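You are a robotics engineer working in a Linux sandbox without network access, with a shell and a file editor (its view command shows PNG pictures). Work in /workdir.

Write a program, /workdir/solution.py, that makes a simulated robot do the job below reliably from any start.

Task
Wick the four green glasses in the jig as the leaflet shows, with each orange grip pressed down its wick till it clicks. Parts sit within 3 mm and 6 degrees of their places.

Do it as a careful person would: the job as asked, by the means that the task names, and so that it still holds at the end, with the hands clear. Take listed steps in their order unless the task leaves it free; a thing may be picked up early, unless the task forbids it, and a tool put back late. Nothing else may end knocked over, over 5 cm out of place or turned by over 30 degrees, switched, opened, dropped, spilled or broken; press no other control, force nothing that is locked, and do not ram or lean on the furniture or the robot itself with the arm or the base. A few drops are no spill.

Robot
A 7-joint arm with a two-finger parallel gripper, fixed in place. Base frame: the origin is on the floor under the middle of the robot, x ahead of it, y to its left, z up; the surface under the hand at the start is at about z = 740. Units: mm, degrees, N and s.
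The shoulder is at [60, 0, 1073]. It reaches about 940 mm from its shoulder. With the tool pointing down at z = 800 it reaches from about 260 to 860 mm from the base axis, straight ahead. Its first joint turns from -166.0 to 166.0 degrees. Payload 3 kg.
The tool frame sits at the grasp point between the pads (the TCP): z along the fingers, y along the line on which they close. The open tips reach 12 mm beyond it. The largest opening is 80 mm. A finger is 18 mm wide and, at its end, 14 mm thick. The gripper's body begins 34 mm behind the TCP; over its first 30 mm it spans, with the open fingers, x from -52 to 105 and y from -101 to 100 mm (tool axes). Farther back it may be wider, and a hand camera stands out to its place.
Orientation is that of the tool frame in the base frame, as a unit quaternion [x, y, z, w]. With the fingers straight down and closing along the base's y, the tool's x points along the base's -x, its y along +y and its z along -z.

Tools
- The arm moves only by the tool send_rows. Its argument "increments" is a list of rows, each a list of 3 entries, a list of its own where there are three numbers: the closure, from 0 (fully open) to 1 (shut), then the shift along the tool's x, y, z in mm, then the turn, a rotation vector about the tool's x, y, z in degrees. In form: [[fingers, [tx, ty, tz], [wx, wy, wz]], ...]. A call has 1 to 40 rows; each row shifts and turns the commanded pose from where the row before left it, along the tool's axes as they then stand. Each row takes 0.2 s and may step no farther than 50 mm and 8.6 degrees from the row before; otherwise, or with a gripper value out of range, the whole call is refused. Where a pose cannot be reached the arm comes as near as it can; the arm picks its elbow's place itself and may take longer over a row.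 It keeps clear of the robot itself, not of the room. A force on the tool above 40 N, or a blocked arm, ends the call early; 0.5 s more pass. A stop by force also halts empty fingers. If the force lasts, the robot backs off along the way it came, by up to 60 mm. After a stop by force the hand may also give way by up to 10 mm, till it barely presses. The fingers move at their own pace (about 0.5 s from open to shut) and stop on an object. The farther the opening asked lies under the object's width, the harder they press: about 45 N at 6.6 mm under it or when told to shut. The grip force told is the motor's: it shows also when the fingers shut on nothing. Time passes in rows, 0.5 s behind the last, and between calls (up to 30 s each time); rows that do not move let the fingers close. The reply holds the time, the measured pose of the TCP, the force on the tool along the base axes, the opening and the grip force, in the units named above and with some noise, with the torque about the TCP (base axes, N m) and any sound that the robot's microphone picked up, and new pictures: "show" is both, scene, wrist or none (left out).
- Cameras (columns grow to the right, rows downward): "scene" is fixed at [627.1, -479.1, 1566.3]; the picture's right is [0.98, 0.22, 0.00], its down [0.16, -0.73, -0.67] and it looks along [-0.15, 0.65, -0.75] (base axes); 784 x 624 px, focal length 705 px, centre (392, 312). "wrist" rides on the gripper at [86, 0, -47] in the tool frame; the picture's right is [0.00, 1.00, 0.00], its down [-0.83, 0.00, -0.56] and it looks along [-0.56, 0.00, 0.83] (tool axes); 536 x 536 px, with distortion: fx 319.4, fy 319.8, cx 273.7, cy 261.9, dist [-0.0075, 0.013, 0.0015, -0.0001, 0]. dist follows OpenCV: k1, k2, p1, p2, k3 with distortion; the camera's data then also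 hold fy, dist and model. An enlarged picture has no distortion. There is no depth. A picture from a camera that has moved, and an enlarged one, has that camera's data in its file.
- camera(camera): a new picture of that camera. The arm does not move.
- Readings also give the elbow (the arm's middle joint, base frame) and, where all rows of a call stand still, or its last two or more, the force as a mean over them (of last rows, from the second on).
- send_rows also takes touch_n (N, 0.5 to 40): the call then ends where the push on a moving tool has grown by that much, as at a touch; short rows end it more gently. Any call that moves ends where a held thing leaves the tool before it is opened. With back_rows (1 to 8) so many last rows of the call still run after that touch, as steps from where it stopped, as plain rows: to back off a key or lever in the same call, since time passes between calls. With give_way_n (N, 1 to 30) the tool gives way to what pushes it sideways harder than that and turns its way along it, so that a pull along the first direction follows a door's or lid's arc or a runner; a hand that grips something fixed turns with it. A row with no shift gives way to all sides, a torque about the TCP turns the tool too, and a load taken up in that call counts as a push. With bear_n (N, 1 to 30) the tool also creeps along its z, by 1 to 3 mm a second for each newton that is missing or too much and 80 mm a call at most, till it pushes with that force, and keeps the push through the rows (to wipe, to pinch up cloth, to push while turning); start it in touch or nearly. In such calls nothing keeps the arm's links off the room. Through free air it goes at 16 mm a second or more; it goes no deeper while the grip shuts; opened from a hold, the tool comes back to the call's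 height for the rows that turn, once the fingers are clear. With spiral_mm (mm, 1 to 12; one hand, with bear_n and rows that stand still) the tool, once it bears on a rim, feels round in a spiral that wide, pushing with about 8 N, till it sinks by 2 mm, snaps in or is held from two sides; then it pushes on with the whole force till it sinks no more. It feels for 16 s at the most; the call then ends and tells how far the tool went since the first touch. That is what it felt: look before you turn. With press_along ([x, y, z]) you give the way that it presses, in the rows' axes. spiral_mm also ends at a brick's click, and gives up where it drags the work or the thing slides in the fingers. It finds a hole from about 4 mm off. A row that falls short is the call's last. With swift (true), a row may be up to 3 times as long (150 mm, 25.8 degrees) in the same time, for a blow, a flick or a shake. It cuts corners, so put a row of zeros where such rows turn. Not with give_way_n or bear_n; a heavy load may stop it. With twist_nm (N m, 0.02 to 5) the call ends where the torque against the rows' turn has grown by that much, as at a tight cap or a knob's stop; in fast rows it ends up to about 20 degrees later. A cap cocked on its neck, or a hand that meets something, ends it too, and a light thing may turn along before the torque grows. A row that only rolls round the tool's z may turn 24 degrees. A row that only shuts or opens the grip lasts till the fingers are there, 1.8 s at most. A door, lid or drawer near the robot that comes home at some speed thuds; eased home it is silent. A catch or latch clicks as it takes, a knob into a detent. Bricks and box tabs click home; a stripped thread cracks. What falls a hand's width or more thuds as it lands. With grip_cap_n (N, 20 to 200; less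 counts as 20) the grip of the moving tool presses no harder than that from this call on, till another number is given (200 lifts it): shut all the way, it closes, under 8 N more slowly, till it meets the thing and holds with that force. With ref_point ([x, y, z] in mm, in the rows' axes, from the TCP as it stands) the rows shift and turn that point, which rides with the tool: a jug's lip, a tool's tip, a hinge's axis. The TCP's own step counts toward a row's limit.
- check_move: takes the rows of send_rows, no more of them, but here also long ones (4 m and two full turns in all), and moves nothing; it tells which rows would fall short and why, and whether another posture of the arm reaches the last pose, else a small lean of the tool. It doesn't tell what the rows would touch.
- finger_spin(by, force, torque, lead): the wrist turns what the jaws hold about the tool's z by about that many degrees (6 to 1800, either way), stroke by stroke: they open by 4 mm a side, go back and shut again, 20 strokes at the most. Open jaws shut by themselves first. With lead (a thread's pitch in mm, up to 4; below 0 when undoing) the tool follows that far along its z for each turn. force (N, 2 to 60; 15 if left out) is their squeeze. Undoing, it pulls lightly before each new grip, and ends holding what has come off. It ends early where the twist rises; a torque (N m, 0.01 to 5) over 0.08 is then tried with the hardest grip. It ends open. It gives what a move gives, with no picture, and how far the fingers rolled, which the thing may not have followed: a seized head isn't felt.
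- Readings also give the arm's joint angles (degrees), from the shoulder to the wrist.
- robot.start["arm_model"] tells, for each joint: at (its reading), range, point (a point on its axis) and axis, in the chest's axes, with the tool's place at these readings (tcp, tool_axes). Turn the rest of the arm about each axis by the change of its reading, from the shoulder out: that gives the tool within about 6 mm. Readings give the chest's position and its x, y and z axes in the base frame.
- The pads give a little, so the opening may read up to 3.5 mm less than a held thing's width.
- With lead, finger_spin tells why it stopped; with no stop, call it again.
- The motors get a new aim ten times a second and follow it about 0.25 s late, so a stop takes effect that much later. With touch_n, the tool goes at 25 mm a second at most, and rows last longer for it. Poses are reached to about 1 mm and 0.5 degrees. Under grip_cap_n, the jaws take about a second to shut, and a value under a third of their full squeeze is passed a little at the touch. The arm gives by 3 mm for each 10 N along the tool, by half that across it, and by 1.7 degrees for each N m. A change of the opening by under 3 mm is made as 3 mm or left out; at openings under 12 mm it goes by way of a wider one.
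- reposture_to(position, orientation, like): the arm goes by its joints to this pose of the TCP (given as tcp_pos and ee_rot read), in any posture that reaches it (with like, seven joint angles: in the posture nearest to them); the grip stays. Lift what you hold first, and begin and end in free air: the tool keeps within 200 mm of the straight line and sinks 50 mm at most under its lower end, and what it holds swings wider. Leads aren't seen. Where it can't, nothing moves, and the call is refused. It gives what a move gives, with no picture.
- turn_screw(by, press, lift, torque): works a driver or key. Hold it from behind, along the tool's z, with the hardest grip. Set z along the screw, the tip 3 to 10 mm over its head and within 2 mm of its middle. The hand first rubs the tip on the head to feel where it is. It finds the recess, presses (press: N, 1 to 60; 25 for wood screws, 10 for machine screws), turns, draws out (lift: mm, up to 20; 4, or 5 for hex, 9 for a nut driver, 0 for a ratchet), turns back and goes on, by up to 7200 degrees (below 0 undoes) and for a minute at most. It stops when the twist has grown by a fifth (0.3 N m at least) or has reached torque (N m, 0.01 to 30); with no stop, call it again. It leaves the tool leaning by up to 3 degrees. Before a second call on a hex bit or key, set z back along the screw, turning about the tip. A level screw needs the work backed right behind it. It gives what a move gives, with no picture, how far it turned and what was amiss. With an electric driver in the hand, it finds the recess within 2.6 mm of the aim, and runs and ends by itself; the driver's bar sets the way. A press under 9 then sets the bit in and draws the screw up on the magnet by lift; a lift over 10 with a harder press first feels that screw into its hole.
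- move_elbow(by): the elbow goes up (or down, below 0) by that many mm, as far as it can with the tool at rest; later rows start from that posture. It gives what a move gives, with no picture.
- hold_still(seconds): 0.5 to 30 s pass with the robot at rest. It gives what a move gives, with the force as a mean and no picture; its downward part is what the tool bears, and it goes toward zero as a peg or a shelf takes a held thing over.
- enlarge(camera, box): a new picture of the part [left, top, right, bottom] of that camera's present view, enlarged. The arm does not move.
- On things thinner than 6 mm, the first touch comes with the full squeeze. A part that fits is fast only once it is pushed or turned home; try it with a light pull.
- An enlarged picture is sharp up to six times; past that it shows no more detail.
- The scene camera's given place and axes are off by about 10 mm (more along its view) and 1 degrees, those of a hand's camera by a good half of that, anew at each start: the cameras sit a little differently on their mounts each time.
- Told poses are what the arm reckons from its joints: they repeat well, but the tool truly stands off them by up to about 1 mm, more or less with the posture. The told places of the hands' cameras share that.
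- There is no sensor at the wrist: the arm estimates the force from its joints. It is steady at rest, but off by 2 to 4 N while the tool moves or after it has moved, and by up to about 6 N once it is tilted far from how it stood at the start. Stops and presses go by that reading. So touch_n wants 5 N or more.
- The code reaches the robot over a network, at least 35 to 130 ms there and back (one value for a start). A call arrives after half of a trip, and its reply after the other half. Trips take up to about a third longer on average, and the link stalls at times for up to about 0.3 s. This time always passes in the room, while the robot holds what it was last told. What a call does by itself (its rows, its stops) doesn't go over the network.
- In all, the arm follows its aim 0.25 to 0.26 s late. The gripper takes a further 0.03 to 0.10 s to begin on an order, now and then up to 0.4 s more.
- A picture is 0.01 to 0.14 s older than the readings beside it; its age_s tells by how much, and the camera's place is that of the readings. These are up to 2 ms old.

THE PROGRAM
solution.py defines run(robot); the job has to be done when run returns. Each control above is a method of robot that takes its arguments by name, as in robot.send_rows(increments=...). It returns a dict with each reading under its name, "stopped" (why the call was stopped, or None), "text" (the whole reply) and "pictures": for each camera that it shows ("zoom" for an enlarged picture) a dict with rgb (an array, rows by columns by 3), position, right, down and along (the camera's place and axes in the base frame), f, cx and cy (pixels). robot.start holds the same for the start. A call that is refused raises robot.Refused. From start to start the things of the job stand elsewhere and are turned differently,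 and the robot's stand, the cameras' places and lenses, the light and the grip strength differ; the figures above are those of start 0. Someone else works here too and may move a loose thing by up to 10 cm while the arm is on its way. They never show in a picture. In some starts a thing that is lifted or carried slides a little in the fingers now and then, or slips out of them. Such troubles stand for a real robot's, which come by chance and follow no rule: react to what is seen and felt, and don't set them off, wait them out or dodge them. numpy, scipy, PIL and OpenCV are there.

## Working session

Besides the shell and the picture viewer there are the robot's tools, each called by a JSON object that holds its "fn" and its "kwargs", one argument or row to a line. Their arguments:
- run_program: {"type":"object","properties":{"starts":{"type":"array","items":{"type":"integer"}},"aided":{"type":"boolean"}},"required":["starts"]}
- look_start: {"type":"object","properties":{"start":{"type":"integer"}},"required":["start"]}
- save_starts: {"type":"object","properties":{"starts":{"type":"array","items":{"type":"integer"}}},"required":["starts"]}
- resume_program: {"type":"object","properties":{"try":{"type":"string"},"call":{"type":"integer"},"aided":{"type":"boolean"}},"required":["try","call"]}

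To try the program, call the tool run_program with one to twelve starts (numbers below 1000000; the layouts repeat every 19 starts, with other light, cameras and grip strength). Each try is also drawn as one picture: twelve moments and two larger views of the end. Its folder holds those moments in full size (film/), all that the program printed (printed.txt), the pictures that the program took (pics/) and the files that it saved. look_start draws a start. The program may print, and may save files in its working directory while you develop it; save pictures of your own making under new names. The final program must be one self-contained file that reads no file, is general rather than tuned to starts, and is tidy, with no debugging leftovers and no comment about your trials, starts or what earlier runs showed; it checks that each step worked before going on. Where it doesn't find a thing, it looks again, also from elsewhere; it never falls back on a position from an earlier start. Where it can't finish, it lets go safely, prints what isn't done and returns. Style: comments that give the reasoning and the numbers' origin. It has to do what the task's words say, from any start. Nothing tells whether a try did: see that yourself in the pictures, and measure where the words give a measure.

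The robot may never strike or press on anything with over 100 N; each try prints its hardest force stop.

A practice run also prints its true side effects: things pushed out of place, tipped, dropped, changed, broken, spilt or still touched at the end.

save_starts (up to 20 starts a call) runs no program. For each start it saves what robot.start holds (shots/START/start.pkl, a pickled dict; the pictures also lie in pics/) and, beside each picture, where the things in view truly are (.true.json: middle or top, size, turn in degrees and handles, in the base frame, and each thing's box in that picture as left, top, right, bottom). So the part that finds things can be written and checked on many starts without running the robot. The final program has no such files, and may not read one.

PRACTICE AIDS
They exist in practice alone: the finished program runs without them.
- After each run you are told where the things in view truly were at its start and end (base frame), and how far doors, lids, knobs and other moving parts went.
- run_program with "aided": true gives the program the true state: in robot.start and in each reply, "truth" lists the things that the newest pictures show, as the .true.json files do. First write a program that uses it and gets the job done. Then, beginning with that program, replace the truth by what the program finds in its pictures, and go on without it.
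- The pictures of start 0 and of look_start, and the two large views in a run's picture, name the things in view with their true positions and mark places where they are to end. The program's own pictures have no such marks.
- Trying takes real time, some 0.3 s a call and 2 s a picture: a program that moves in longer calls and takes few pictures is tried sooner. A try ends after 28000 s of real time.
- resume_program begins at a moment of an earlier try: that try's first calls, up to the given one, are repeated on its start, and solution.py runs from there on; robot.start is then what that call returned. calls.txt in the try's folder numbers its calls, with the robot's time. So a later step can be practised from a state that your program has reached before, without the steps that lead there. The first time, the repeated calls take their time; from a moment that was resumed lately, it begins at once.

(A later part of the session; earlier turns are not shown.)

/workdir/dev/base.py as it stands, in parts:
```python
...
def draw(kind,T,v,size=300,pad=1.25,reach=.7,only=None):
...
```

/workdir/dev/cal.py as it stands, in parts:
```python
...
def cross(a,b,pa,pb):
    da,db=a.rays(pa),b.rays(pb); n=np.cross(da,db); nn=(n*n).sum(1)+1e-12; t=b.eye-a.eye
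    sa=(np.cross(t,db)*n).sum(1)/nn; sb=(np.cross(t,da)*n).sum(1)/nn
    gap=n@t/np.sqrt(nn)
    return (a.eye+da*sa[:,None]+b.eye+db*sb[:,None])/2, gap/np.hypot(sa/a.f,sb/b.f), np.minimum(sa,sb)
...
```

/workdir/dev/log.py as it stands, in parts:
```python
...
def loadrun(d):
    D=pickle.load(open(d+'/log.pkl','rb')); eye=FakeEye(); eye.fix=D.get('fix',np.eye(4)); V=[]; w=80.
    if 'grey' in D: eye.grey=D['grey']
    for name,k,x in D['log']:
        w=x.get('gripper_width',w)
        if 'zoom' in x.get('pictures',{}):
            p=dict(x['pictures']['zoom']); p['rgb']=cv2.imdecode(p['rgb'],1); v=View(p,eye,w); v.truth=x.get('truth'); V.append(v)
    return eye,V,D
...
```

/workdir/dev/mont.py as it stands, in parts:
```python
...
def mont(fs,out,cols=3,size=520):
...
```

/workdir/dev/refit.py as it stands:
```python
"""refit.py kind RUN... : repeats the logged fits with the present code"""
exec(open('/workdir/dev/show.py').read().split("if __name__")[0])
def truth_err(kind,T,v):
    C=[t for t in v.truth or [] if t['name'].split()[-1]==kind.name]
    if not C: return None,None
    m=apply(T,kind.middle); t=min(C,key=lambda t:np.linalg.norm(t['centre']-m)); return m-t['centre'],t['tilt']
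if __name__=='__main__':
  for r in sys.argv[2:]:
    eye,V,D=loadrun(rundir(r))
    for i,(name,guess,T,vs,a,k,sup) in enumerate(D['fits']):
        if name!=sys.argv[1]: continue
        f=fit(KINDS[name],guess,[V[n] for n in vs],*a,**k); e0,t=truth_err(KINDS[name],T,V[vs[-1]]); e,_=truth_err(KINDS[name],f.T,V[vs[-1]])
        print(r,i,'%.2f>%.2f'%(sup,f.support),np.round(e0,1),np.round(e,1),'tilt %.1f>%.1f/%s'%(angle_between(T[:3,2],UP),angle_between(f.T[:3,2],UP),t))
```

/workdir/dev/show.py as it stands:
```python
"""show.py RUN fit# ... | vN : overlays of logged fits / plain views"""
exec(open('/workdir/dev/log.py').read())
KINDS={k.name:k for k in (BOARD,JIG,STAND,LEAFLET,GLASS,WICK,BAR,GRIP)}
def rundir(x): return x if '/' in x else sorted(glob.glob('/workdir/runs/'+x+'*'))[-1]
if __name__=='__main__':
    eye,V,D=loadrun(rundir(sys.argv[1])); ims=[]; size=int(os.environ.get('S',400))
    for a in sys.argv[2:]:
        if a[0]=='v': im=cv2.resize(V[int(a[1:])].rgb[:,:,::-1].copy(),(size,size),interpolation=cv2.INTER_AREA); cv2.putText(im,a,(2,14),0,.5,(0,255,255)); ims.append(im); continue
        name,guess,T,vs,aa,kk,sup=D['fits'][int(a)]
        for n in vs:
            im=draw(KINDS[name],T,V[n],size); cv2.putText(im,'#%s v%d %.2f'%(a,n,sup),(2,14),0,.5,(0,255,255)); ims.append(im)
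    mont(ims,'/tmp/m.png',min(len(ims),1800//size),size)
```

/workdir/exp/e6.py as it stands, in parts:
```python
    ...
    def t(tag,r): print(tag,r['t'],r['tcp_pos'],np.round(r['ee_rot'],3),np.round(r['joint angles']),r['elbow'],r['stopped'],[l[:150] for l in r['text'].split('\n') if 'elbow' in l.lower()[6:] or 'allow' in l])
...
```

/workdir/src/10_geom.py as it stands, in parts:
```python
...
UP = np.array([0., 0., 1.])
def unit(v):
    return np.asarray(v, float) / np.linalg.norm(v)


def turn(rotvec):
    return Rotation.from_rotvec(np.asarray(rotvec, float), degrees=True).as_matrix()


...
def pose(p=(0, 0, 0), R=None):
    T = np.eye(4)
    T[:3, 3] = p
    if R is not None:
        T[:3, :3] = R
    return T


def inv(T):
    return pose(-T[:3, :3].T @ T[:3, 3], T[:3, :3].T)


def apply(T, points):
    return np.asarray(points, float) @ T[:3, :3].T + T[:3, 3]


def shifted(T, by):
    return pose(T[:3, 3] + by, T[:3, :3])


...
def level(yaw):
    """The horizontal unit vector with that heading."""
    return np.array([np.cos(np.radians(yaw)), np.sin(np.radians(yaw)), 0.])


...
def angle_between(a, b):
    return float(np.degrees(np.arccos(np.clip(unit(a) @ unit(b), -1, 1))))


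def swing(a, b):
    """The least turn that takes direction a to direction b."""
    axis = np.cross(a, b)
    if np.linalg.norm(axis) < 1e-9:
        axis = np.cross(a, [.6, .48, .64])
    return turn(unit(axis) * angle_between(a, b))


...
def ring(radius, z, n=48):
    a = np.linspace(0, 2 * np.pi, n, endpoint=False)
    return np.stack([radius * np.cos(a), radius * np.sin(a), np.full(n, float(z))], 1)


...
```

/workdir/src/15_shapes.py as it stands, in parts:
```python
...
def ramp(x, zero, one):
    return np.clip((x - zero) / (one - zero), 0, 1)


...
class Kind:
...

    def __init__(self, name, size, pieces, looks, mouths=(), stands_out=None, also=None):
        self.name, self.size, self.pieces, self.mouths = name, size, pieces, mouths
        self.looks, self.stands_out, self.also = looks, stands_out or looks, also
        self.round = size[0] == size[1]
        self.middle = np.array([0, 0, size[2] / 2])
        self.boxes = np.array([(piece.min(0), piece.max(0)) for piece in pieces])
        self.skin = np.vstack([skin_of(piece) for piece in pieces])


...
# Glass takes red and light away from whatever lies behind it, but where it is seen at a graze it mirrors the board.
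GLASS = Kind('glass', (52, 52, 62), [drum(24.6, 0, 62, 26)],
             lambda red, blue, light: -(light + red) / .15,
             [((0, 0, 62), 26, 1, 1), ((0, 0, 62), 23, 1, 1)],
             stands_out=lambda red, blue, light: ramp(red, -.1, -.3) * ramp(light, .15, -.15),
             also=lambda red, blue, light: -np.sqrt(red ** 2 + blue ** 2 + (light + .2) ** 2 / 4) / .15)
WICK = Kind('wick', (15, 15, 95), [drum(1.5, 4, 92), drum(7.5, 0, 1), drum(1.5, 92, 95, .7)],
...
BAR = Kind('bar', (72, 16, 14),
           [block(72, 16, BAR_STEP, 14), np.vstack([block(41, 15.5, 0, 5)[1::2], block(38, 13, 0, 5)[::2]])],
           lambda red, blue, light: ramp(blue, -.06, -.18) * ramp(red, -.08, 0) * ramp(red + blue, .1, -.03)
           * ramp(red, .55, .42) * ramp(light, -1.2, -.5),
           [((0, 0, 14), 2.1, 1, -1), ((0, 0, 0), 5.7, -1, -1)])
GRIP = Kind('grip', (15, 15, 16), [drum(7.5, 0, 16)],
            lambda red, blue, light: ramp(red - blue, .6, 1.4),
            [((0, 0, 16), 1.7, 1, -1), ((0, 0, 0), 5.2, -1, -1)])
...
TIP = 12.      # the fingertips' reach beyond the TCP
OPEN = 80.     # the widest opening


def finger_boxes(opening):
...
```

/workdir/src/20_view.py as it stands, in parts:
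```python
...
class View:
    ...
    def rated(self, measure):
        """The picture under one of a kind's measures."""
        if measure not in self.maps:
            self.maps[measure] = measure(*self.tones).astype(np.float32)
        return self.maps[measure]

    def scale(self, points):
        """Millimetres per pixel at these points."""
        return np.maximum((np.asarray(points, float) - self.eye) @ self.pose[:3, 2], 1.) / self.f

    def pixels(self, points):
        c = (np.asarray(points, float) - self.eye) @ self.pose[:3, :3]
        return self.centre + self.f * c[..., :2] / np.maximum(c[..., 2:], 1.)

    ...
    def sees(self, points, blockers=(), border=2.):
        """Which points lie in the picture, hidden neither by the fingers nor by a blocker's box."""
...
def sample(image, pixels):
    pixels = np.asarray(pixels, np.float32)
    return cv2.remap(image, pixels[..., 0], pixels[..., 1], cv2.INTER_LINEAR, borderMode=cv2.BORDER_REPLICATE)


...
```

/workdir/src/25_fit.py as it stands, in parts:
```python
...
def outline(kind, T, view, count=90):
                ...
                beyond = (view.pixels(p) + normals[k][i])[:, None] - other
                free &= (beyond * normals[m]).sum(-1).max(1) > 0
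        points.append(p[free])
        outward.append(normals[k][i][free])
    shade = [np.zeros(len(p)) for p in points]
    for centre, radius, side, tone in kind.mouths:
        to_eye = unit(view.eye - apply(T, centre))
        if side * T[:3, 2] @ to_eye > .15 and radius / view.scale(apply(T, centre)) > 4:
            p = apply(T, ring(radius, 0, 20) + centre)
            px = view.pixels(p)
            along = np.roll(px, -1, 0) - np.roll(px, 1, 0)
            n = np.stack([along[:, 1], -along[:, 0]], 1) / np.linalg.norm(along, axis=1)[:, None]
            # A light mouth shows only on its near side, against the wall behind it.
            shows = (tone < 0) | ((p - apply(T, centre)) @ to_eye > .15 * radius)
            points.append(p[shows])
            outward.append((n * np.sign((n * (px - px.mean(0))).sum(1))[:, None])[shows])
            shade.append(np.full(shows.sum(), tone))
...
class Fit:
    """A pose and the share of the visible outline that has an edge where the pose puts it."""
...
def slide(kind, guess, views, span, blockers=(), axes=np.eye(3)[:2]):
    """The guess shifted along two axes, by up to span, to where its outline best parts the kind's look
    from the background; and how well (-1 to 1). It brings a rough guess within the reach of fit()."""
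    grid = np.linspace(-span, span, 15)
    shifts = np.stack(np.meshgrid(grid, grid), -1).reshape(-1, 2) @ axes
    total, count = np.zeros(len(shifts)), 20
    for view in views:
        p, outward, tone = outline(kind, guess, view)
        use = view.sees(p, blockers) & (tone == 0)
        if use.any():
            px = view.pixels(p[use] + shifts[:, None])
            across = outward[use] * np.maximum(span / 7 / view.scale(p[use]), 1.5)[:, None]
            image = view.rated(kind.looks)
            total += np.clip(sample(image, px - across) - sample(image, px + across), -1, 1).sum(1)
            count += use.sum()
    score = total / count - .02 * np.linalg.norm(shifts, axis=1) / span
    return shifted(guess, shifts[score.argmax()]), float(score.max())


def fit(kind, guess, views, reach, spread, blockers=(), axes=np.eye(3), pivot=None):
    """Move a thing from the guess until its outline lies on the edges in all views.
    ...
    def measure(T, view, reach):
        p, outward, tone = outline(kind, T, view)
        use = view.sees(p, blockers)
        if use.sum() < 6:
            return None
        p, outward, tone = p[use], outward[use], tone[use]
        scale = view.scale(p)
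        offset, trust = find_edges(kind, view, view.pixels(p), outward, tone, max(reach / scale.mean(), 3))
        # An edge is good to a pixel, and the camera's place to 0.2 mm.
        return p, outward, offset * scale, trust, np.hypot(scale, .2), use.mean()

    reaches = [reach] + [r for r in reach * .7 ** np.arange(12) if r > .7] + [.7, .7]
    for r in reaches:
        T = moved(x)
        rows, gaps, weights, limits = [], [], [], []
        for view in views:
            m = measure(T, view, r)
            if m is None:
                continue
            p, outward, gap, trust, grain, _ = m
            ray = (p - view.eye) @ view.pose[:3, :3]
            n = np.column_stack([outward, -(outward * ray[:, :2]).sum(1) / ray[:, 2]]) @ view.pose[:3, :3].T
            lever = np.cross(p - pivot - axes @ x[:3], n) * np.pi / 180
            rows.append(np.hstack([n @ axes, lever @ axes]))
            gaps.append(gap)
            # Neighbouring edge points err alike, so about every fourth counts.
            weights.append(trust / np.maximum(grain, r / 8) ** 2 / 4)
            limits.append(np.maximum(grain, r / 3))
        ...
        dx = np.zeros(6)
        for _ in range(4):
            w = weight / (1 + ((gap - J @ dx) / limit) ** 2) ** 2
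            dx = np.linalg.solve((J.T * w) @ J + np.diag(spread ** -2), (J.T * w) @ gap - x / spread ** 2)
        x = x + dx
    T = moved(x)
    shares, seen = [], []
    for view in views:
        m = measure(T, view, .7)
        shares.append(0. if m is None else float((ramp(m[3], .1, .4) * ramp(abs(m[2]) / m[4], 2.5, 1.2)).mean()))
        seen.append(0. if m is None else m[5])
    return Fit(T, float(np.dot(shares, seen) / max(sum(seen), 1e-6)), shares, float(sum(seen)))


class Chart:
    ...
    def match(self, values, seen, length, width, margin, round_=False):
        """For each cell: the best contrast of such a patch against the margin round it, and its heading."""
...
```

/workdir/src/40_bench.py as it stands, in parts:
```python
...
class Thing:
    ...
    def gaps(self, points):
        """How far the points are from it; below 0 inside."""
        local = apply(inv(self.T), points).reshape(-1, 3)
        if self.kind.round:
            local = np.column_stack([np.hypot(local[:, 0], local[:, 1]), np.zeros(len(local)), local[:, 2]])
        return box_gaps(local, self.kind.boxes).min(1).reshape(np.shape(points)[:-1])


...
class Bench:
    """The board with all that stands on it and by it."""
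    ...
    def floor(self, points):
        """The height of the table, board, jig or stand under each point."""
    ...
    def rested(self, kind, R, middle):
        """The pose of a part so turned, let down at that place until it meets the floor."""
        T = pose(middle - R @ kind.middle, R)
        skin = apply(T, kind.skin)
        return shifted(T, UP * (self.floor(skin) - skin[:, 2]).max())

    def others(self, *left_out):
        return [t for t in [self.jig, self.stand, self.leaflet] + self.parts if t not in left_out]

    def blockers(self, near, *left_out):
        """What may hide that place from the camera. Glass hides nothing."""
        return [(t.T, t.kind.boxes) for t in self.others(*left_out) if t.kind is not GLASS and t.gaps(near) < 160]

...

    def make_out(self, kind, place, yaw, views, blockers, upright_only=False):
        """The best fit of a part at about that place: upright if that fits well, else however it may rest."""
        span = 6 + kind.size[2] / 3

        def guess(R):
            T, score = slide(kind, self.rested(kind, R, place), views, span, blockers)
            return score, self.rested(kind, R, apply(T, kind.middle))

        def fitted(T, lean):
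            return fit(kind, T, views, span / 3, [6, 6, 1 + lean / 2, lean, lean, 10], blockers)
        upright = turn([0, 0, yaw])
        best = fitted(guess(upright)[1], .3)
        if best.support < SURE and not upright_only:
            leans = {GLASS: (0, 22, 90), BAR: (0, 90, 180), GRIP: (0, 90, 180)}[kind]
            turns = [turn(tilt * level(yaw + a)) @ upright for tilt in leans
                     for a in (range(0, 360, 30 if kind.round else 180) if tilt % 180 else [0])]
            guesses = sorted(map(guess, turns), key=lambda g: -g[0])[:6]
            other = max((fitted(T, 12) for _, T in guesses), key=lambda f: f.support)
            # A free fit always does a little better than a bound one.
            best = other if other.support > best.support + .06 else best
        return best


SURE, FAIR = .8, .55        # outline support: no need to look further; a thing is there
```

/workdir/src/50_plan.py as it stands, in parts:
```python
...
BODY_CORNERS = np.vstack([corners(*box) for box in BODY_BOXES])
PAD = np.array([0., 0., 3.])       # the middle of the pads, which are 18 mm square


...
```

```bash
cd /workdir && sed -i 's/drum(24.6, 0, 62, 26)/drum(25, 0, 62, 26)/' src/15_shapes.py && cat >> src/25_fit.py <<'E'


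def fit_held(kind, in_hand, view):
    """The part's pose in the fingers now. It can have slid in the pads' plane and turned between them."""
    tool = view.tool
    pivot, plane = apply(tool, PAD), tool[:3, [0, 2]].T

    def fitted(T, reach, shift, lean):
        return fit(kind, T, [view], reach, [shift, .3, shift, .5, lean, .5], (), tool[:3, :3], pivot)
    best = fitted(tool @ in_hand, 2, 1, 1)
    leant = [tool @ pose(PAD, turn([0, lean, 0])) @ pose(-PAD) @ in_hand for lean in range(-42, 43, 6)]
    guesses = sorted((slide(kind, T, [view], 12, axes=plane) for T in leant), key=lambda guess: -guess[1])
    other = max((fitted(T, 3, 3, 4) for T in [tool @ in_hand] + [T for T, _ in guesses[:5]]), key=lambda f: f.support)
    # A free fit always does a little better than a bound one.
    return other if other.support > best.support + .08 else best
E
python3 - <<'E'
p='/workdir/src/50_plan.py'; s=open(p).read()
s=s.replace("PAD = np.array([0., 0., 3.])       # the middle of the pads, which are 18 mm square\n","")
open(p,'w').write(s)
p='/workdir/src/15_shapes.py'; s=open(p).read()
s=s.replace("OPEN = 80.     # the widest opening\n","OPEN = 80.     # the widest opening\nPAD = np.array([0., 0., 3.])       # the middle of the pads, which are 18 mm square\n")
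open(p,'w').write(s)
E
cat > dev/held.py <<'E'
"""held.py kind RUN... : in-hand fits, from the logged guess and from disturbed guesses"""
exec(open('/workdir/dev/refit.py').read().split("if __name__=='__main__':\n  for r")[0])
kind=KINDS[sys.argv[1]]; rng=np.random.default_rng(0); t0=time.time(); n=0
for r in sys.argv[2:]:
    eye,V,D=loadrun(rundir(r)); out=[]
    for i,(name,guess,T,vs,a,k,sup) in enumerate(D['fits']):
        if name!=kind.name or len(a)<5 or len(out)>=3 or not np.allclose(a[1],[3,.3,3,.5,5,.5]): continue
        v=V[vs[0]]; H=inv(v.tool)@guess; out.append(1)
        d=lambda f:'%.2f %s %4.1f'%(f.support,(v.tool[:3,:3].T@(f.T[:3,3]-guess[:3,3])).round(1)[[0,2]],angle_between(f.T[:3,2],guess[:3,2]))
        L=[d(fit_held(kind,H,v))]
        for x,z,l in ((0,-4,0),(2,-7,8),(-3,0,-20)): L.append(d(fit_held(kind,pose(PAD+(x,0,z),turn([0,l,0]))@pose(-PAD)@H,v))); n+=1
        print(r[9:],i,' | '.join(L))
print((time.time()-t0)/n)
E
python3 dev/held.py glass 015 016_start2 016_start3 016_start4 016_start5 016_start8
```

```text
 2 0.87 [ 0.1 -0.6]  0.6 | 0.74 [-6.4  1.3]  0.6 | 0.73 [-7.8  1.5]  3.1 | 0.76 [-6.6  1.4]  0.7
 6 0.83 [ 0.8 -0.6]  0.5 | 0.70 [-12.1   3.2]  1.6 | 0.68 [-9.6  2.5]  3.1 | 0.65 [-14.5   4. ]  2.2
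 8 0.81 [ 0.1 -0. ]  0.3 | 0.72 [-10.8   3.6]  0.5 | 0.68 [-6.1  1.9]  0.7 | 0.71 [-12.2   3.8]  2.6
2 1 0.78 [-0.5 -0.4]  0.1 | 0.74 [-9.   1.3]  0.7 | 0.78 [-5.4 -5.5]  6.7 | 0.57 [-17.8  -2.2] 19.5
2 5 0.83 [ 0.3 -2.2]  1.3 | 0.68 [ 1.7 -4. ]  0.7 | 0.72 [ 2.8 -4.2]  4.5 | 0.69 [-12.9   6.1]  1.5
2 7 0.69 [ 0.1 -0.4]  0.1 | 0.71 [-13.7   6.3]  5.0 | 0.71 [ 1.6 -2.2]  1.7 | 0.60 [-17.2  -1.9] 19.5
3 1 0.82 [ 0.2 -0.8]  0.1 | 0.67 [ 0.4 -3.5]  0.2 | 0.73 [-8.1  1.5]  0.7 | 0.72 [-7.8  1.3]  1.9
3 5 0.82 [-0.1 -0.2]  0.3 | 0.76 [-9.1  2.2]  0.9 | 0.70 [-10.5   2.8]  6.4 | 0.74 [-9.   2.2]  1.0
3 9 0.82 [ 0.1 -0.8]  0.5 | 0.71 [ 1.4 -1.6]  1.9 | 0.65 [-11.3   1.9] 14.0 | 0.71 [-9.2  1.9]  1.5
4 1 0.75 [ 0.9 -0.9]  0.4 | 0.79 [-7.2  1.2]  1.1 | 0.79 [-6.5  1. ]  0.9 | 0.71 [-13.4   2.6]  1.5
4 5 0.83 [ 0.8 -0.9]  0.5 | 0.77 [ 2.  -1.8]  2.0 | 0.71 [-10.7   2.4]  9.0 | 0.72 [-9.   1.8]  5.3
4 9 0.76 [-2.8 -1.1]  4.3 | 0.62 [ 0.4 -4.3]  0.5 | 0.71 [ 9.8 -5.7]  9.0 | 0.69 [-11.2  12.6]  5.0
5 1 0.65 [0.1 0.1]  0.1 | 0.66 [ 2.4 -3.2]  0.9 | 0.75 [ 3.8 -3.9]  4.4 | 0.75 [-10.2   1.8]  2.3
5 3 0.76 [ 0.2 -0.1]  0.2 | 0.73 [ 0.4 -4. ]  0.3 | 0.75 [-15.5   7.1]  9.4 | 0.74 [-15.6   7.4]  9.1
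5 6 0.79 [ 0.  -0.1]  0.3 | 0.74 [-10.9   3.8]  4.0 | 0.77 [ 4.1 -4.6]  4.3 | 0.78 [-8.9  3.3]  8.2
8 1 0.80 [-0.4 -1.4]  0.2 | 0.74 [-9.6  1.8]  1.0 | 0.73 [-9.9  1.9]  3.3 | 0.74 [-9.9  1.9]  1.1
8 5 0.83 [-0.3 -0.9]  0.6 | 0.75 [-9.6  2.2]  3.5 | 0.70 [-10.    2.3]  3.6 | 0.69 [-20.2   4.7] 13.6
8 7 0.82 [ 0.3 -0.1]  0.3 | 0.72 [-9.6  3.3]  2.6 | 0.72 [-9.6  3.3]  2.6 | 0.67 [-10.8   3.6]  5.8
0.3675302708590472
```

```bash
cd /workdir && python3 dev/held.py bar 015 016_start2 016_start4 016_start8;  python3 dev/held.py grip 015 016_start2 016_start4 016_start8
```

```text
 36 0.97 [-0.2 -0.2]  0.1 | 0.97 [ 0.3 -0.1]  4.0 | 0.96 [ 0.4 -0.6]  0.2 | 0.97 [-0.9  0.4]  1.6
 40 0.98 [0.2 0.1]  0.1 | 0.98 [0.2 0.2]  0.1 | 0.99 [ 0.6 -0. ]  0.8 | 0.99 [ 1.  -0.3]  2.4
 45 0.84 [-0.1 -0.1]  0.1 | 0.84 [ 0.3 -0.4]  0.2 | 0.87 [ 0.6 -0.6]  0.8 | 0.87 [ 0.5 -0.4]  1.2
2 38 0.88 [-0.6 -0.7]  0.2 | 0.84 [ 0.8 -1.6]  0.2 | 0.88 [-0.2 -0.8]  1.8 | 0.90 [-1.4 -0.2]  0.3
2 42 0.69 [-0.5 -0.5]  0.1 | 0.69 [-0.3 -0.6]  0.2 | 0.69 [-0.7 -0.5]  1.3 | 0.71 [-1.7  0.1]  0.9
2 46 0.81 [-0.3  0. ]  0.1 | 0.81 [-0.3  0. ]  0.7 | 0.80 [-0.4  0. ]  0.8 | 0.81 [-0.4  0. ]  0.1
4 45 0.90 [-0.3  0.2]  0.2 | 0.89 [-0.9  0.5]  0.8 | 0.90 [-0.4  0.2]  0.2 | 0.89 [-1.   0.7]  0.2
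4 49 0.80 [ 0.1 -0.3]  0.2 | 0.81 [ 0.9 -0.8]  0.7 | 0.81 [ 0.8 -0.7]  1.1 | 0.81 [ 1.5 -0.7]  6.0
4 53 0.89 [-0.5 -0.3]  0.2 | 0.89 [-1.6  0.4]  0.5 | 0.91 [-0.9  0. ]  0.2 | 0.91 [-1.4  0.4]  0.5
8 35 0.88 [-0.8 -0.3]  0.3 | 0.92 [-1.7  0.6]  1.9 | 0.77 [-3.1  2.2]  6.5 | 0.90 [-1.9  0.6]  0.7
8 39 0.88 [-0.5  0.1]  0.0 | 0.93 [-0.7  0.5]  4.6 | 0.90 [-0.7  0.3]  1.1 | 0.93 [-0.9  0.6]  2.3
8 43 1.00 [-0.4  0.1]  0.0 | 1.00 [-0.3  0.1]  0.1 | 1.00 [-0.4  0.2]  0.3 | 1.00 [-0.3  0.1]  0.5
0.33883047766155666
 59 0.94 [-0.4 -0.1]  0.2 | 0.96 [-0.4  0. ]  1.2 | 0.73 [-2.4 -0.3] 18.8 | 0.78 [-2.5 -0.9] 22.8
 63 0.99 [-0.3 -0.2]  0.2 | 0.98 [ 0.3 -0.5]  2.1 | 0.76 [-1.6 -0.9] 18.9 | 0.78 [-2.1 -1.1] 22.7
 67 1.00 [-0.3 -0. ]  0.2 | 0.99 [-0.1  0. ]  1.7 | 0.79 [-1.2 -1.5] 22.5 | 0.79 [-2.3 -0.8] 23.0
2 62 0.80 [-0.7 -0.4]  0.1 | 0.53 [-11.1   4.1] 23.6 | 0.56 [-10.2   3.7] 22.0 | 0.51 [-8.1  0.9] 37.0
2 66 0.83 [-0.1 -0.5]  0.2 | 0.85 [ 1. -1.]  1.8 | 0.60 [ 6.2 -3.6] 12.2 | 0.54 [-7.7  2.2] 26.4
2 70 0.91 [ 0.3 -0.2]  1.8 | 0.69 [-4.2  1.5] 14.1 | 0.73 [-4.8  1.4] 16.6 | 0.71 [-5.2  1.3] 18.5
4 61 0.99 [-0.2 -0.1]  0.3 | 0.76 [-2.1 -0.6] 21.6 | 0.95 [ 0.5 -0.6]  0.1 | 0.75 [-2.8  0.1] 18.5
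4 65 0.98 [-0.4  0.2]  0.1 | 0.99 [-1.   0.7]  1.5 | 0.77 [ 2.9 -3.3] 11.4 | 0.99 [-1.6  1.3]  2.8
4 69 0.98 [-0.2 -0.2]  0.3 | 0.98 [ 0.2 -0.3]  1.8 | 0.98 [ 0.1 -0.2]  2.1 | 0.74 [-2.4 -0.6] 22.1
8 51 0.97 [-0.3 -0.2]  0.2 | 0.98 [ 0.4 -0.6]  2.1 | 0.97 [ 1.4 -1. ]  5.2 | 0.79 [-4.8  1.8] 17.6
8 55 0.92 [-0.7 -0.3]  0.2 | 0.94 [-0.8  0.1]  2.0 | 0.77 [-0.7 -2.7] 24.8 | 0.78 [-3.2 -0.5] 21.5
8 59 0.96 [-2.3  1. ]  1.5 | 0.88 [-1.  -0.3]  0.1 | 0.75 [ 0.4 -2.4] 11.3 | 0.68 [ 2.6 -4.9] 17.6
0.2957320676909553
```

```bash
cd /workdir && python3 - <<'E'
p='src/40_bench.py'; s=open(p).read()
old=s[s.index("    def make_out(self"):s.index("SURE, FAIR")]
new='''    def propped(self, part):
        """Whether the part stands on a step or touches something, so that it could rest at a slant."""
        skin = part.skin()
        foot = skin[skin[:, 2] < skin[:, 2].min() + 16]
        return np.ptp(self.floor(foot)) > 3 or any(thing.gaps(skin).min() < 2 for thing in self.others()
                                                   if np.linalg.norm(thing.middle - part.middle) > 6)

    def make_out(self, kind, place, yaw, views, blockers, upright_only=False):
        """The best fit of a part at about that place: upright if that fits well, else however it may rest."""
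        span = 6 + kind.size[2] / 3

        def guess(R):
            T, score = slide(kind, self.rested(kind, R, place), views, span, blockers)
            return score, self.rested(kind, R, apply(T, kind.middle))

        def bound(T):
            return fit(kind, T, views, span / 3, [6, 6, 1.2, .3, .3, 10], blockers)

        def free(T):
            f = fit(kind, T, views, span / 3, [6, 6, 7, 12, 12, 10], blockers)
            part = Thing(kind, f.T)
            if self.propped(part):
                return f
            # On a flat floor it can only stand, lie or stand on its head.
            R = f.T[:3, :3]
            face = R[2] * (abs(R[2]) == abs(R[2]).max()) if not kind.round or abs(R[2, 2]) > .7 else R[2] * (1, 1, 0)
            return bound(self.rested(kind, swing(R @ face, UP) @ R, part.middle))
        upright = turn([0, 0, yaw])
        best = bound(guess(upright)[1])
        if best.support < SURE and not upright_only:
            leans = {GLASS: (0, 22, 90), BAR: (0, 90, 180), GRIP: (0, 90, 180)}[kind]
            turns = [turn(tilt * level(yaw + a)) @ upright for tilt in leans
                     for a in (range(0, 360, 30 if kind.round else 180) if tilt % 180 else [0])]
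            guesses = sorted(map(guess, turns), key=lambda g: -g[0])[:6]
            other = max((free(T) for _, T in guesses), key=lambda f: f.support)
            # A free fit always does a little better than a bound one.
            best = other if other.support > best.support + .06 else best
        return best


'''
s=s.replace(old,new); open(p,'w').write(s)
p='src/25_fit.py'; s=open(p).read()
old=s[s.index("        use = view.sees(p, blockers) & (tone == 0)"):s.index("    score = total / count")]
new='''        use = view.sees(p, blockers)
        if use.any():
            px = view.pixels(p[use] + shifts[:, None])
            across = outward[use] * np.maximum(span / 10 / view.scale(p[use]), 1.5)[:, None]

            def step(image):
                return np.clip(sample(image, px - across) - sample(image, px + across), -1, 1)
            edge = np.max([step(view.rated(measure)) for measure in (kind.looks, kind.also) if measure], 0)
            total += np.where(tone[use] == 0, edge, tone[use] * step(view.tones[2] / .3)).sum(1)
            count += use.sum()
'''
s=s.replace(old,new); open(p,'w').write(s)
E
cat > dev/insp.py <<'E'
"""insp.py kind RUN... : repeats the close inspections"""
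exec(open('/workdir/dev/refit.py').read().split("if __name__=='__main__':\n  for r")[0])
import re
def bench_from(D):
    B=[Thing(KINDS[n],T) for n,T,s in D['bench']]; return Bench(*B[:4])
if __name__=='__main__':
  kind=KINDS[sys.argv[1]]
  for r in sys.argv[2:]:
    eye,V,D=loadrun(rundir(r)); b=bench_from(D); out=[]
    for l in open(rundir(r)+'/steps.txt'):
        m=re.match(r' +inspect (\w+) \[(.*?)\] v(\d+) sup ([\d.]+)',l)
        if not m or m.group(1)!=kind.name: continue
        u,v,z=map(float,m.group(2).split(',')); p=apply(b.jig.T,(u,v,0)); p[2]=z; n=int(m.group(3))
        C=[t for t in V[n].truth if t['name'].endswith(kind.name)]; t=min(C,key=lambda t:np.linalg.norm(t['centre']-p))
        f=b.make_out(kind,p+(2,-2,0),t['yaw']+4,V[n-2:n+1],b.blockers(p)); e,tilt=truth_err(kind,f.T,V[n])
        out.append('v%d %s>%.2f %s %.0f/%s'%(n,m.group(4),f.support,e.round(1),angle_between(f.T[:3,2],UP),tilt))
        if len(out)>=int(os.environ.get('N',6)): break
    print(r,'; '.join(out))
E
N=9 python3 dev/insp.py glass 016_start7 016_start4 016_start2 016_start5 016_start8 016_start3; python3 dev/held.py glass 015 016_start4 016_start5; python3 dev/held.py grip 015 016_start2
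```

```text
016_start7 v12 0.33>0.35 [ -6.9 274.1 -17.5] 90/0; v15 0.53>0.54 [-0.4 -0.2 -0.4] 0/0; v18 0.57>0.56 [-0.8 -0.2 -0.2] 0/0; v21 0.50>0.51 [-0.5  0.2 -0.2] 0/0; v24 0.56>0.51 [ 0.1 -0.3 -0.3] 0/0; v27 0.45>0.36 [124.2 -20.8 -15.9] 99/0; v30 0.43>0.38 [129.4   5.4 -23. ] 92/0; v41 0.53>0.54 [-0.5  0.1 -0.3] 0/0; v44 0.51>0.54 [-0.5 -0.1 -0.4] 0/0
016_start4 v12 0.70>0.67 [-0.2 -0.1 -0.5] 0/0; v15 0.58>0.58 [-0.9 -0.  -0.7] 0/0; v18 0.67>0.53 [-0.5 -0.5 -0.7] 0/0; v21 0.67>0.65 [-0.6  0.2 -0.5] 0/0; v33 0.78>0.74 [-1.1 -0.4 -0.4] 0/0; v39 0.78>0.71 [-0.6 -0.5 -0.5] 0/0
016_start2 v18 0.86>0.82 [ 0.6 -0.7 -0.4] 0/0
016_start5 v18 0.84>0.79 [-0.4  0.6 -0.6] 0/0; v24 0.84>0.79 [ 0.2  0.1 -0.8] 0/0
016_start8 
016_start3 
 2 0.87 [ 0.1 -0.6]  0.6 | 0.84 [ 0.5 -0.8]  0.6 | 0.75 [-5.8  1.2]  2.3 | 0.82 [-3.2  0.4]  1.6
 6 0.83 [ 0.8 -0.6]  0.5 | 0.84 [ 1.2 -1.1]  0.4 | 0.79 [ 2.  -1.5]  1.6 | 0.69 [-0.  -0.6]  4.3
 8 0.81 [ 0.1 -0. ]  0.3 | 0.82 [ 0.9 -0.3]  0.6 | 0.83 [ 0.6 -0.2]  0.6 | 0.79 [ 1.4 -0.8]  3.1
4 1 0.75 [ 0.9 -0.9]  0.4 | 0.79 [-4.4  0.7]  3.9 | 0.72 [-6.4  1.3]  6.9 | 0.75 [-6.   1.2]  6.1
4 5 0.83 [ 0.8 -0.9]  0.5 | 0.84 [ 1.1 -1.2]  0.3 | 0.79 [ 1.7 -1.5]  1.5 | 0.86 [ 1.2 -1.2]  0.4
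4 9 0.76 [-2.8 -1.1]  4.3 | 0.77 [ 7.8 -2.4]  6.7 | 0.71 [ 9.8 -5.7]  9.0 | 0.76 [ 7.7 -2.4]  6.1
5 1 0.82 [-11.2   3.9]  1.4 | 0.83 [-11.2   3.8]  1.4 | 0.82 [-10.6   3.1]  1.0 | 0.77 [-10.5   2. ]  2.6
5 3 0.76 [ 0.2 -0.1]  0.2 | 0.73 [ 0.4 -4. ]  0.3 | 0.78 [-12.9   5.2]  4.9 | 0.59 [-17.6  -1.8] 19.3
5 6 0.79 [ 0.  -0.1]  0.3 | 0.74 [-9.9  3.4]  1.1 | 0.79 [1.3 1.8]  9.1 | 0.73 [-10.2   3.5]  3.0
0.4432738533726445
 59 0.94 [-0.4 -0.1]  0.2 | 0.97 [-0.7  0.2]  1.2 | 0.97 [-0.7  0.3]  1.7 | 0.97 [-1.   0.5]  2.5
 63 0.99 [-0.3 -0.2]  0.2 | 0.99 [ 0.  -0.3]  2.0 | 0.99 [ 1.1 -0.7]  4.7 | 0.99 [ 0.6 -0.3]  5.5
 67 1.00 [-0.3 -0. ]  0.2 | 1.00 [-1.7  1. ]  1.5 | 1.00 [-0.7  0.7]  4.5 | 1.00 [-0.8  0.5]  2.8
2 62 0.80 [-0.7 -0.4]  0.1 | 0.87 [-2.1  0.4]  1.3 | 0.86 [-2.1  0.5]  1.8 | 0.83 [-1.9  0.4]  2.6
2 66 0.83 [-0.1 -0.5]  0.2 | 0.88 [ 1.2 -1. ]  3.6 | 0.83 [-1.  -0.1]  0.6 | 0.88 [-0.3 -0.3]  2.5
2 70 0.92 [-0.5  0.2]  1.7 | 0.92 [-0.8  0.4]  3.6 | 0.92 [-0. -0.]  2.5 | 0.92 [-0.7  0.3]  2.9
0.543310284614563
```

```bash
cd /workdir && cat > /tmp/t.py <<'E'
exec(open('/workdir/dev/insp.py').read().split("if __name__=='__main__':\n  kind")[0])
eye,V,D=loadrun(rundir('016_start7')); ims=[]
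for n,c in ((14,(153,585)),(15,(153,585)),(19,None),(21,None)):
    C=[t for t in V[n].truth if t['name'].endswith('glass')]; t=min(C,key=lambda t:np.linalg.norm(V[n].pixels(t['centre'])-268))
    ims.append(draw(GLASS,pose(np.add(t['centre'],(-.4,0,-31.3))),V[n],450))
eye,V,D=loadrun(rundir('016_start5'))
for i in (1,6):
    name,guess,T,vs,a,k,sup=D['fits'][i]; v=V[vs[0]]
    ims.append(draw(GLASS,guess,v,450)); ims.append(draw(GLASS,shifted(guess,v.tool[:3,:3]@(-11,0,3.8)),v,450))
mont(ims,'/tmp/m.png',4,450)
E
python3 /tmp/t.py
```

```text
(no output)
```

View /tmp/m.png

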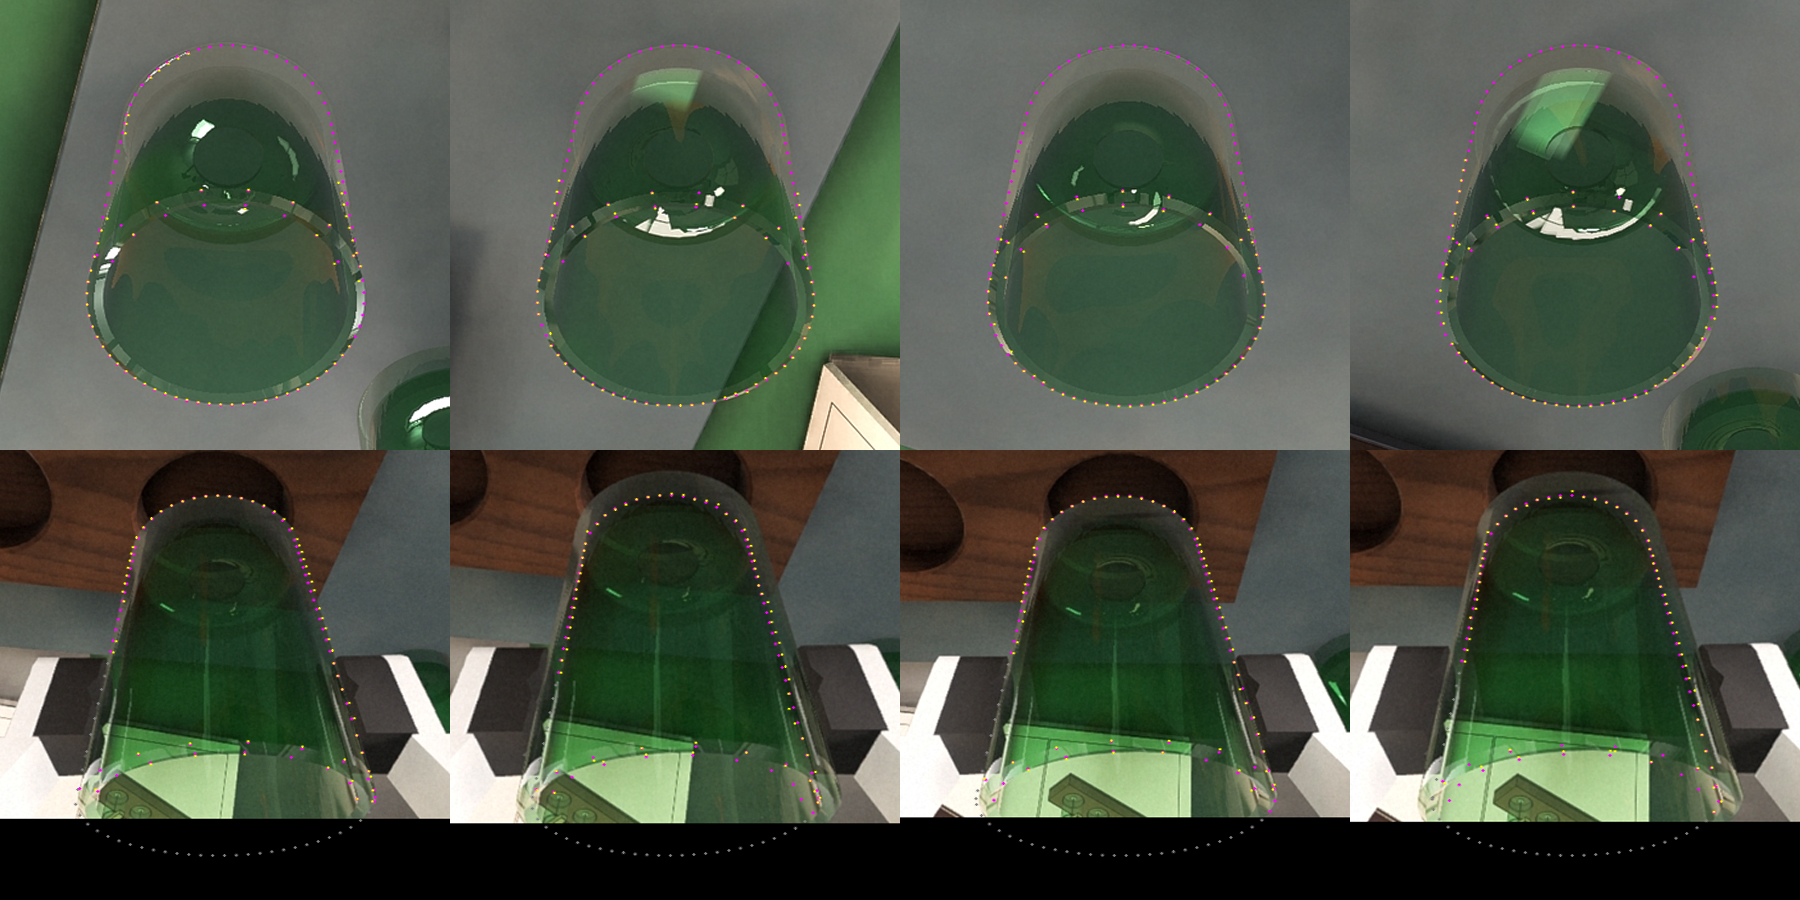

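```bash
cd /workdir && python3 - <<'E'
p='src/25_fit.py'; s=open(p).read()
s=s.replace("ring(radius, 0, 20) + centre","ring(radius, 0, 20 if radius < 20 else 36) + centre")
s=s.replace("""        return p, outward, offset * scale, trust, np.hypot(scale, .2), use.mean()
""","""        worth = np.where(apply(inv(T), p)[:, 2] < kind.faint_below, .25, 1.)
        return p, outward, offset * scale, trust, np.hypot(scale, .2), worth, use.mean()
""")
s=s.replace("p, outward, gap, trust, grain, _ = m","p, outward, gap, trust, grain, _, _ = m")
old=s[s.index("        m = measure(T, view, .7)\n"):s.index("    return Fit(T, float(np.dot")]
new='''        m = measure(T, view, .7)
        _, _, gap, trust, grain, worth, visible = m or (0, 0, 0., 0., 1., 1., 0.)
        shares.append(float(np.average(ramp(trust, .1, .4) * ramp(abs(gap) / grain, 2.5, 1.2), weights=worth)))
        seen.append(visible)
'''
s=s.replace(old,new)
old=s[s.index("    pivot, plane = apply(tool, PAD)"):s.index("    best = fitted(tool @ in_hand")]
new='''    pivot, down = apply(tool, PAD), unit(tool[:3, 1] * tool[2, 1] - UP)
    plane = np.array([down, .3 * np.cross(tool[:3, 1], down)])        # it slides mostly downward

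    def fitted(T, reach, shift, lean):
        return fit(kind, T, [view], reach, [shift, .7, shift, .5, lean, .5], (), tool[:3, :3], pivot)
'''
s=s.replace(old,new).replace("fitted(T, 3, 3, 4)","fitted(T, 2.5, 1.5, 3)")
open(p,'w').write(s)
p='src/15_shapes.py'; s=open(p).read()
s=s.replace("stands_out=None, also=None):","stands_out=None, also=None, faint_below=-1.):").replace("        self.round = size","        self.faint_below = faint_below        # its outline is often unseen below this height\n        self.round = size")
s=s.replace("(light + .2) ** 2 / 4) / .15)","(light + .2) ** 2 / 4) / .15, faint_below=40.)")
open(p,'w').write(s)
E
N=9 python3 dev/insp.py glass 016_start7 016_start4 016_start2 016_start5; python3 dev/held.py glass 015 016_start2 016_start4 016_start5
```

```text
016_start7 v12 0.33>0.39 [-12.8 302.7 -18.2] 90/0; v15 0.53>0.69 [-0.3 -0.2 -0.4] 0/0; v18 0.57>0.70 [-0.8 -0.1 -0.2] 0/0; v21 0.50>0.68 [-0.4  0.2 -0.2] 0/0; v24 0.56>0.66 [ 0.1 -0.3 -0.3] 0/0; v27 0.45>0.31 [129.5   6.6 -21.3] 91/0; v30 0.43>0.41 [129.9   5.2 -25.3] 94/0; v41 0.53>0.68 [-0.5  0.1 -0.3] 0/0; v44 0.51>0.69 [-0.4 -0.1 -0.4] 0/0
016_start4 v12 0.70>0.72 [-0.2 -0.1 -0.5] 0/0; v15 0.58>0.75 [-1.  -0.  -0.7] 0/0; v18 0.67>0.68 [-0.4 -0.5 -0.7] 0/0; v21 0.67>0.74 [-0.6  0.2 -0.5] 0/0; v33 0.78>0.75 [-1.1 -0.5 -0.5] 0/0; v39 0.78>0.73 [-0.6 -0.5 -0.5] 0/0
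016_start2 v18 0.86>0.78 [ 0.6 -0.8 -0.3] 0/0
016_start5 v18 0.84>0.74 [-0.3  0.6 -0.6] 0/0; v24 0.84>0.76 [ 0.2  0.1 -0.8] 0/0
 2 0.85 [ 0.1 -0.6]  0.6 | 0.85 [ 0.2 -0.7]  0.6 | 0.68 [ 1.7 -1.5]  2.2 | 0.71 [13.3 11.7] 22.3
 6 0.86 [ 0.8 -0.7]  0.6 | 0.70 [ 3.3 -2. ]  1.8 | 0.69 [ 0.5 -0.7]  2.3 | 0.84 [ 1.3 -1.1]  0.3
 8 0.80 [ 0.4 -0.2]  0.5 | 0.82 [ 0.7 -0.3]  0.7 | 0.83 [ 0.7 -0.2]  0.7 | 0.72 [-0.3  0.1]  1.1
2 1 0.73 [-0.4 -0.4]  0.2 | 0.62 [-9.6 -1.3] 10.9 | 0.61 [ 6.8 -7.9]  7.6 | 0.65 [10.7 11.6] 21.9
2 5 0.76 [ 0.  -0.5]  0.2 | 0.73 [ 5.  -4.5] 10.5 | 0.71 [ 6.5 -8. ]  7.6 | 0.59 [11.5 10.5] 21.9
2 7 0.60 [-1.1 -0.8]  6.0 | 0.60 [-3.6  5.2]  0.4 | 0.64 [ 4.2 -3.7]  6.5 | 0.75 [1.6 1.1]  8.8
4 1 0.79 [ 0.7 -0.8]  0.6 | 0.70 [-5.4  1.1]  5.1 | 0.67 [ 0.8 -0.8]  2.3 | 0.81 [ 1. -1.]  0.5
4 5 0.86 [ 0.8 -0.6]  0.4 | 0.85 [ 0.8 -0.6]  0.4 | 0.85 [ 0.8 -0.6]  0.4 | 0.87 [ 1.  -1.2]  0.3
4 9 0.61 [ 1.4 -1.1]  1.8 | 0.55 [ 0.4 -4.4]  0.5 | 0.58 [11.4 -3.9] 18.7 | 0.61 [-2.3 -0.7]  0.5
5 1 0.68 [ 0.2 -0. ]  0.3 | 0.64 [ 0.9 -1.4]  1.1 | 0.65 [ 7.5 -7.5]  7.7 | 0.69 [ 9.2 12.2] 16.5
5 3 0.58 [ 0.2 -0.1]  0.3 | 0.75 [ 0.1 -4.1]  0.1 | 0.78 [ 3.1 -1.9]  5.1 | 0.64 [-11.9   8.2]  7.0
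5 6 0.76 [-0.3  0.1]  0.3 | 0.75 [-0.5  0.4]  0.2 | 0.63 [ 7.3 -7.5]  7.6 | 0.78 [-0.4 -0.2]  0.6
0.41893049743440414
```

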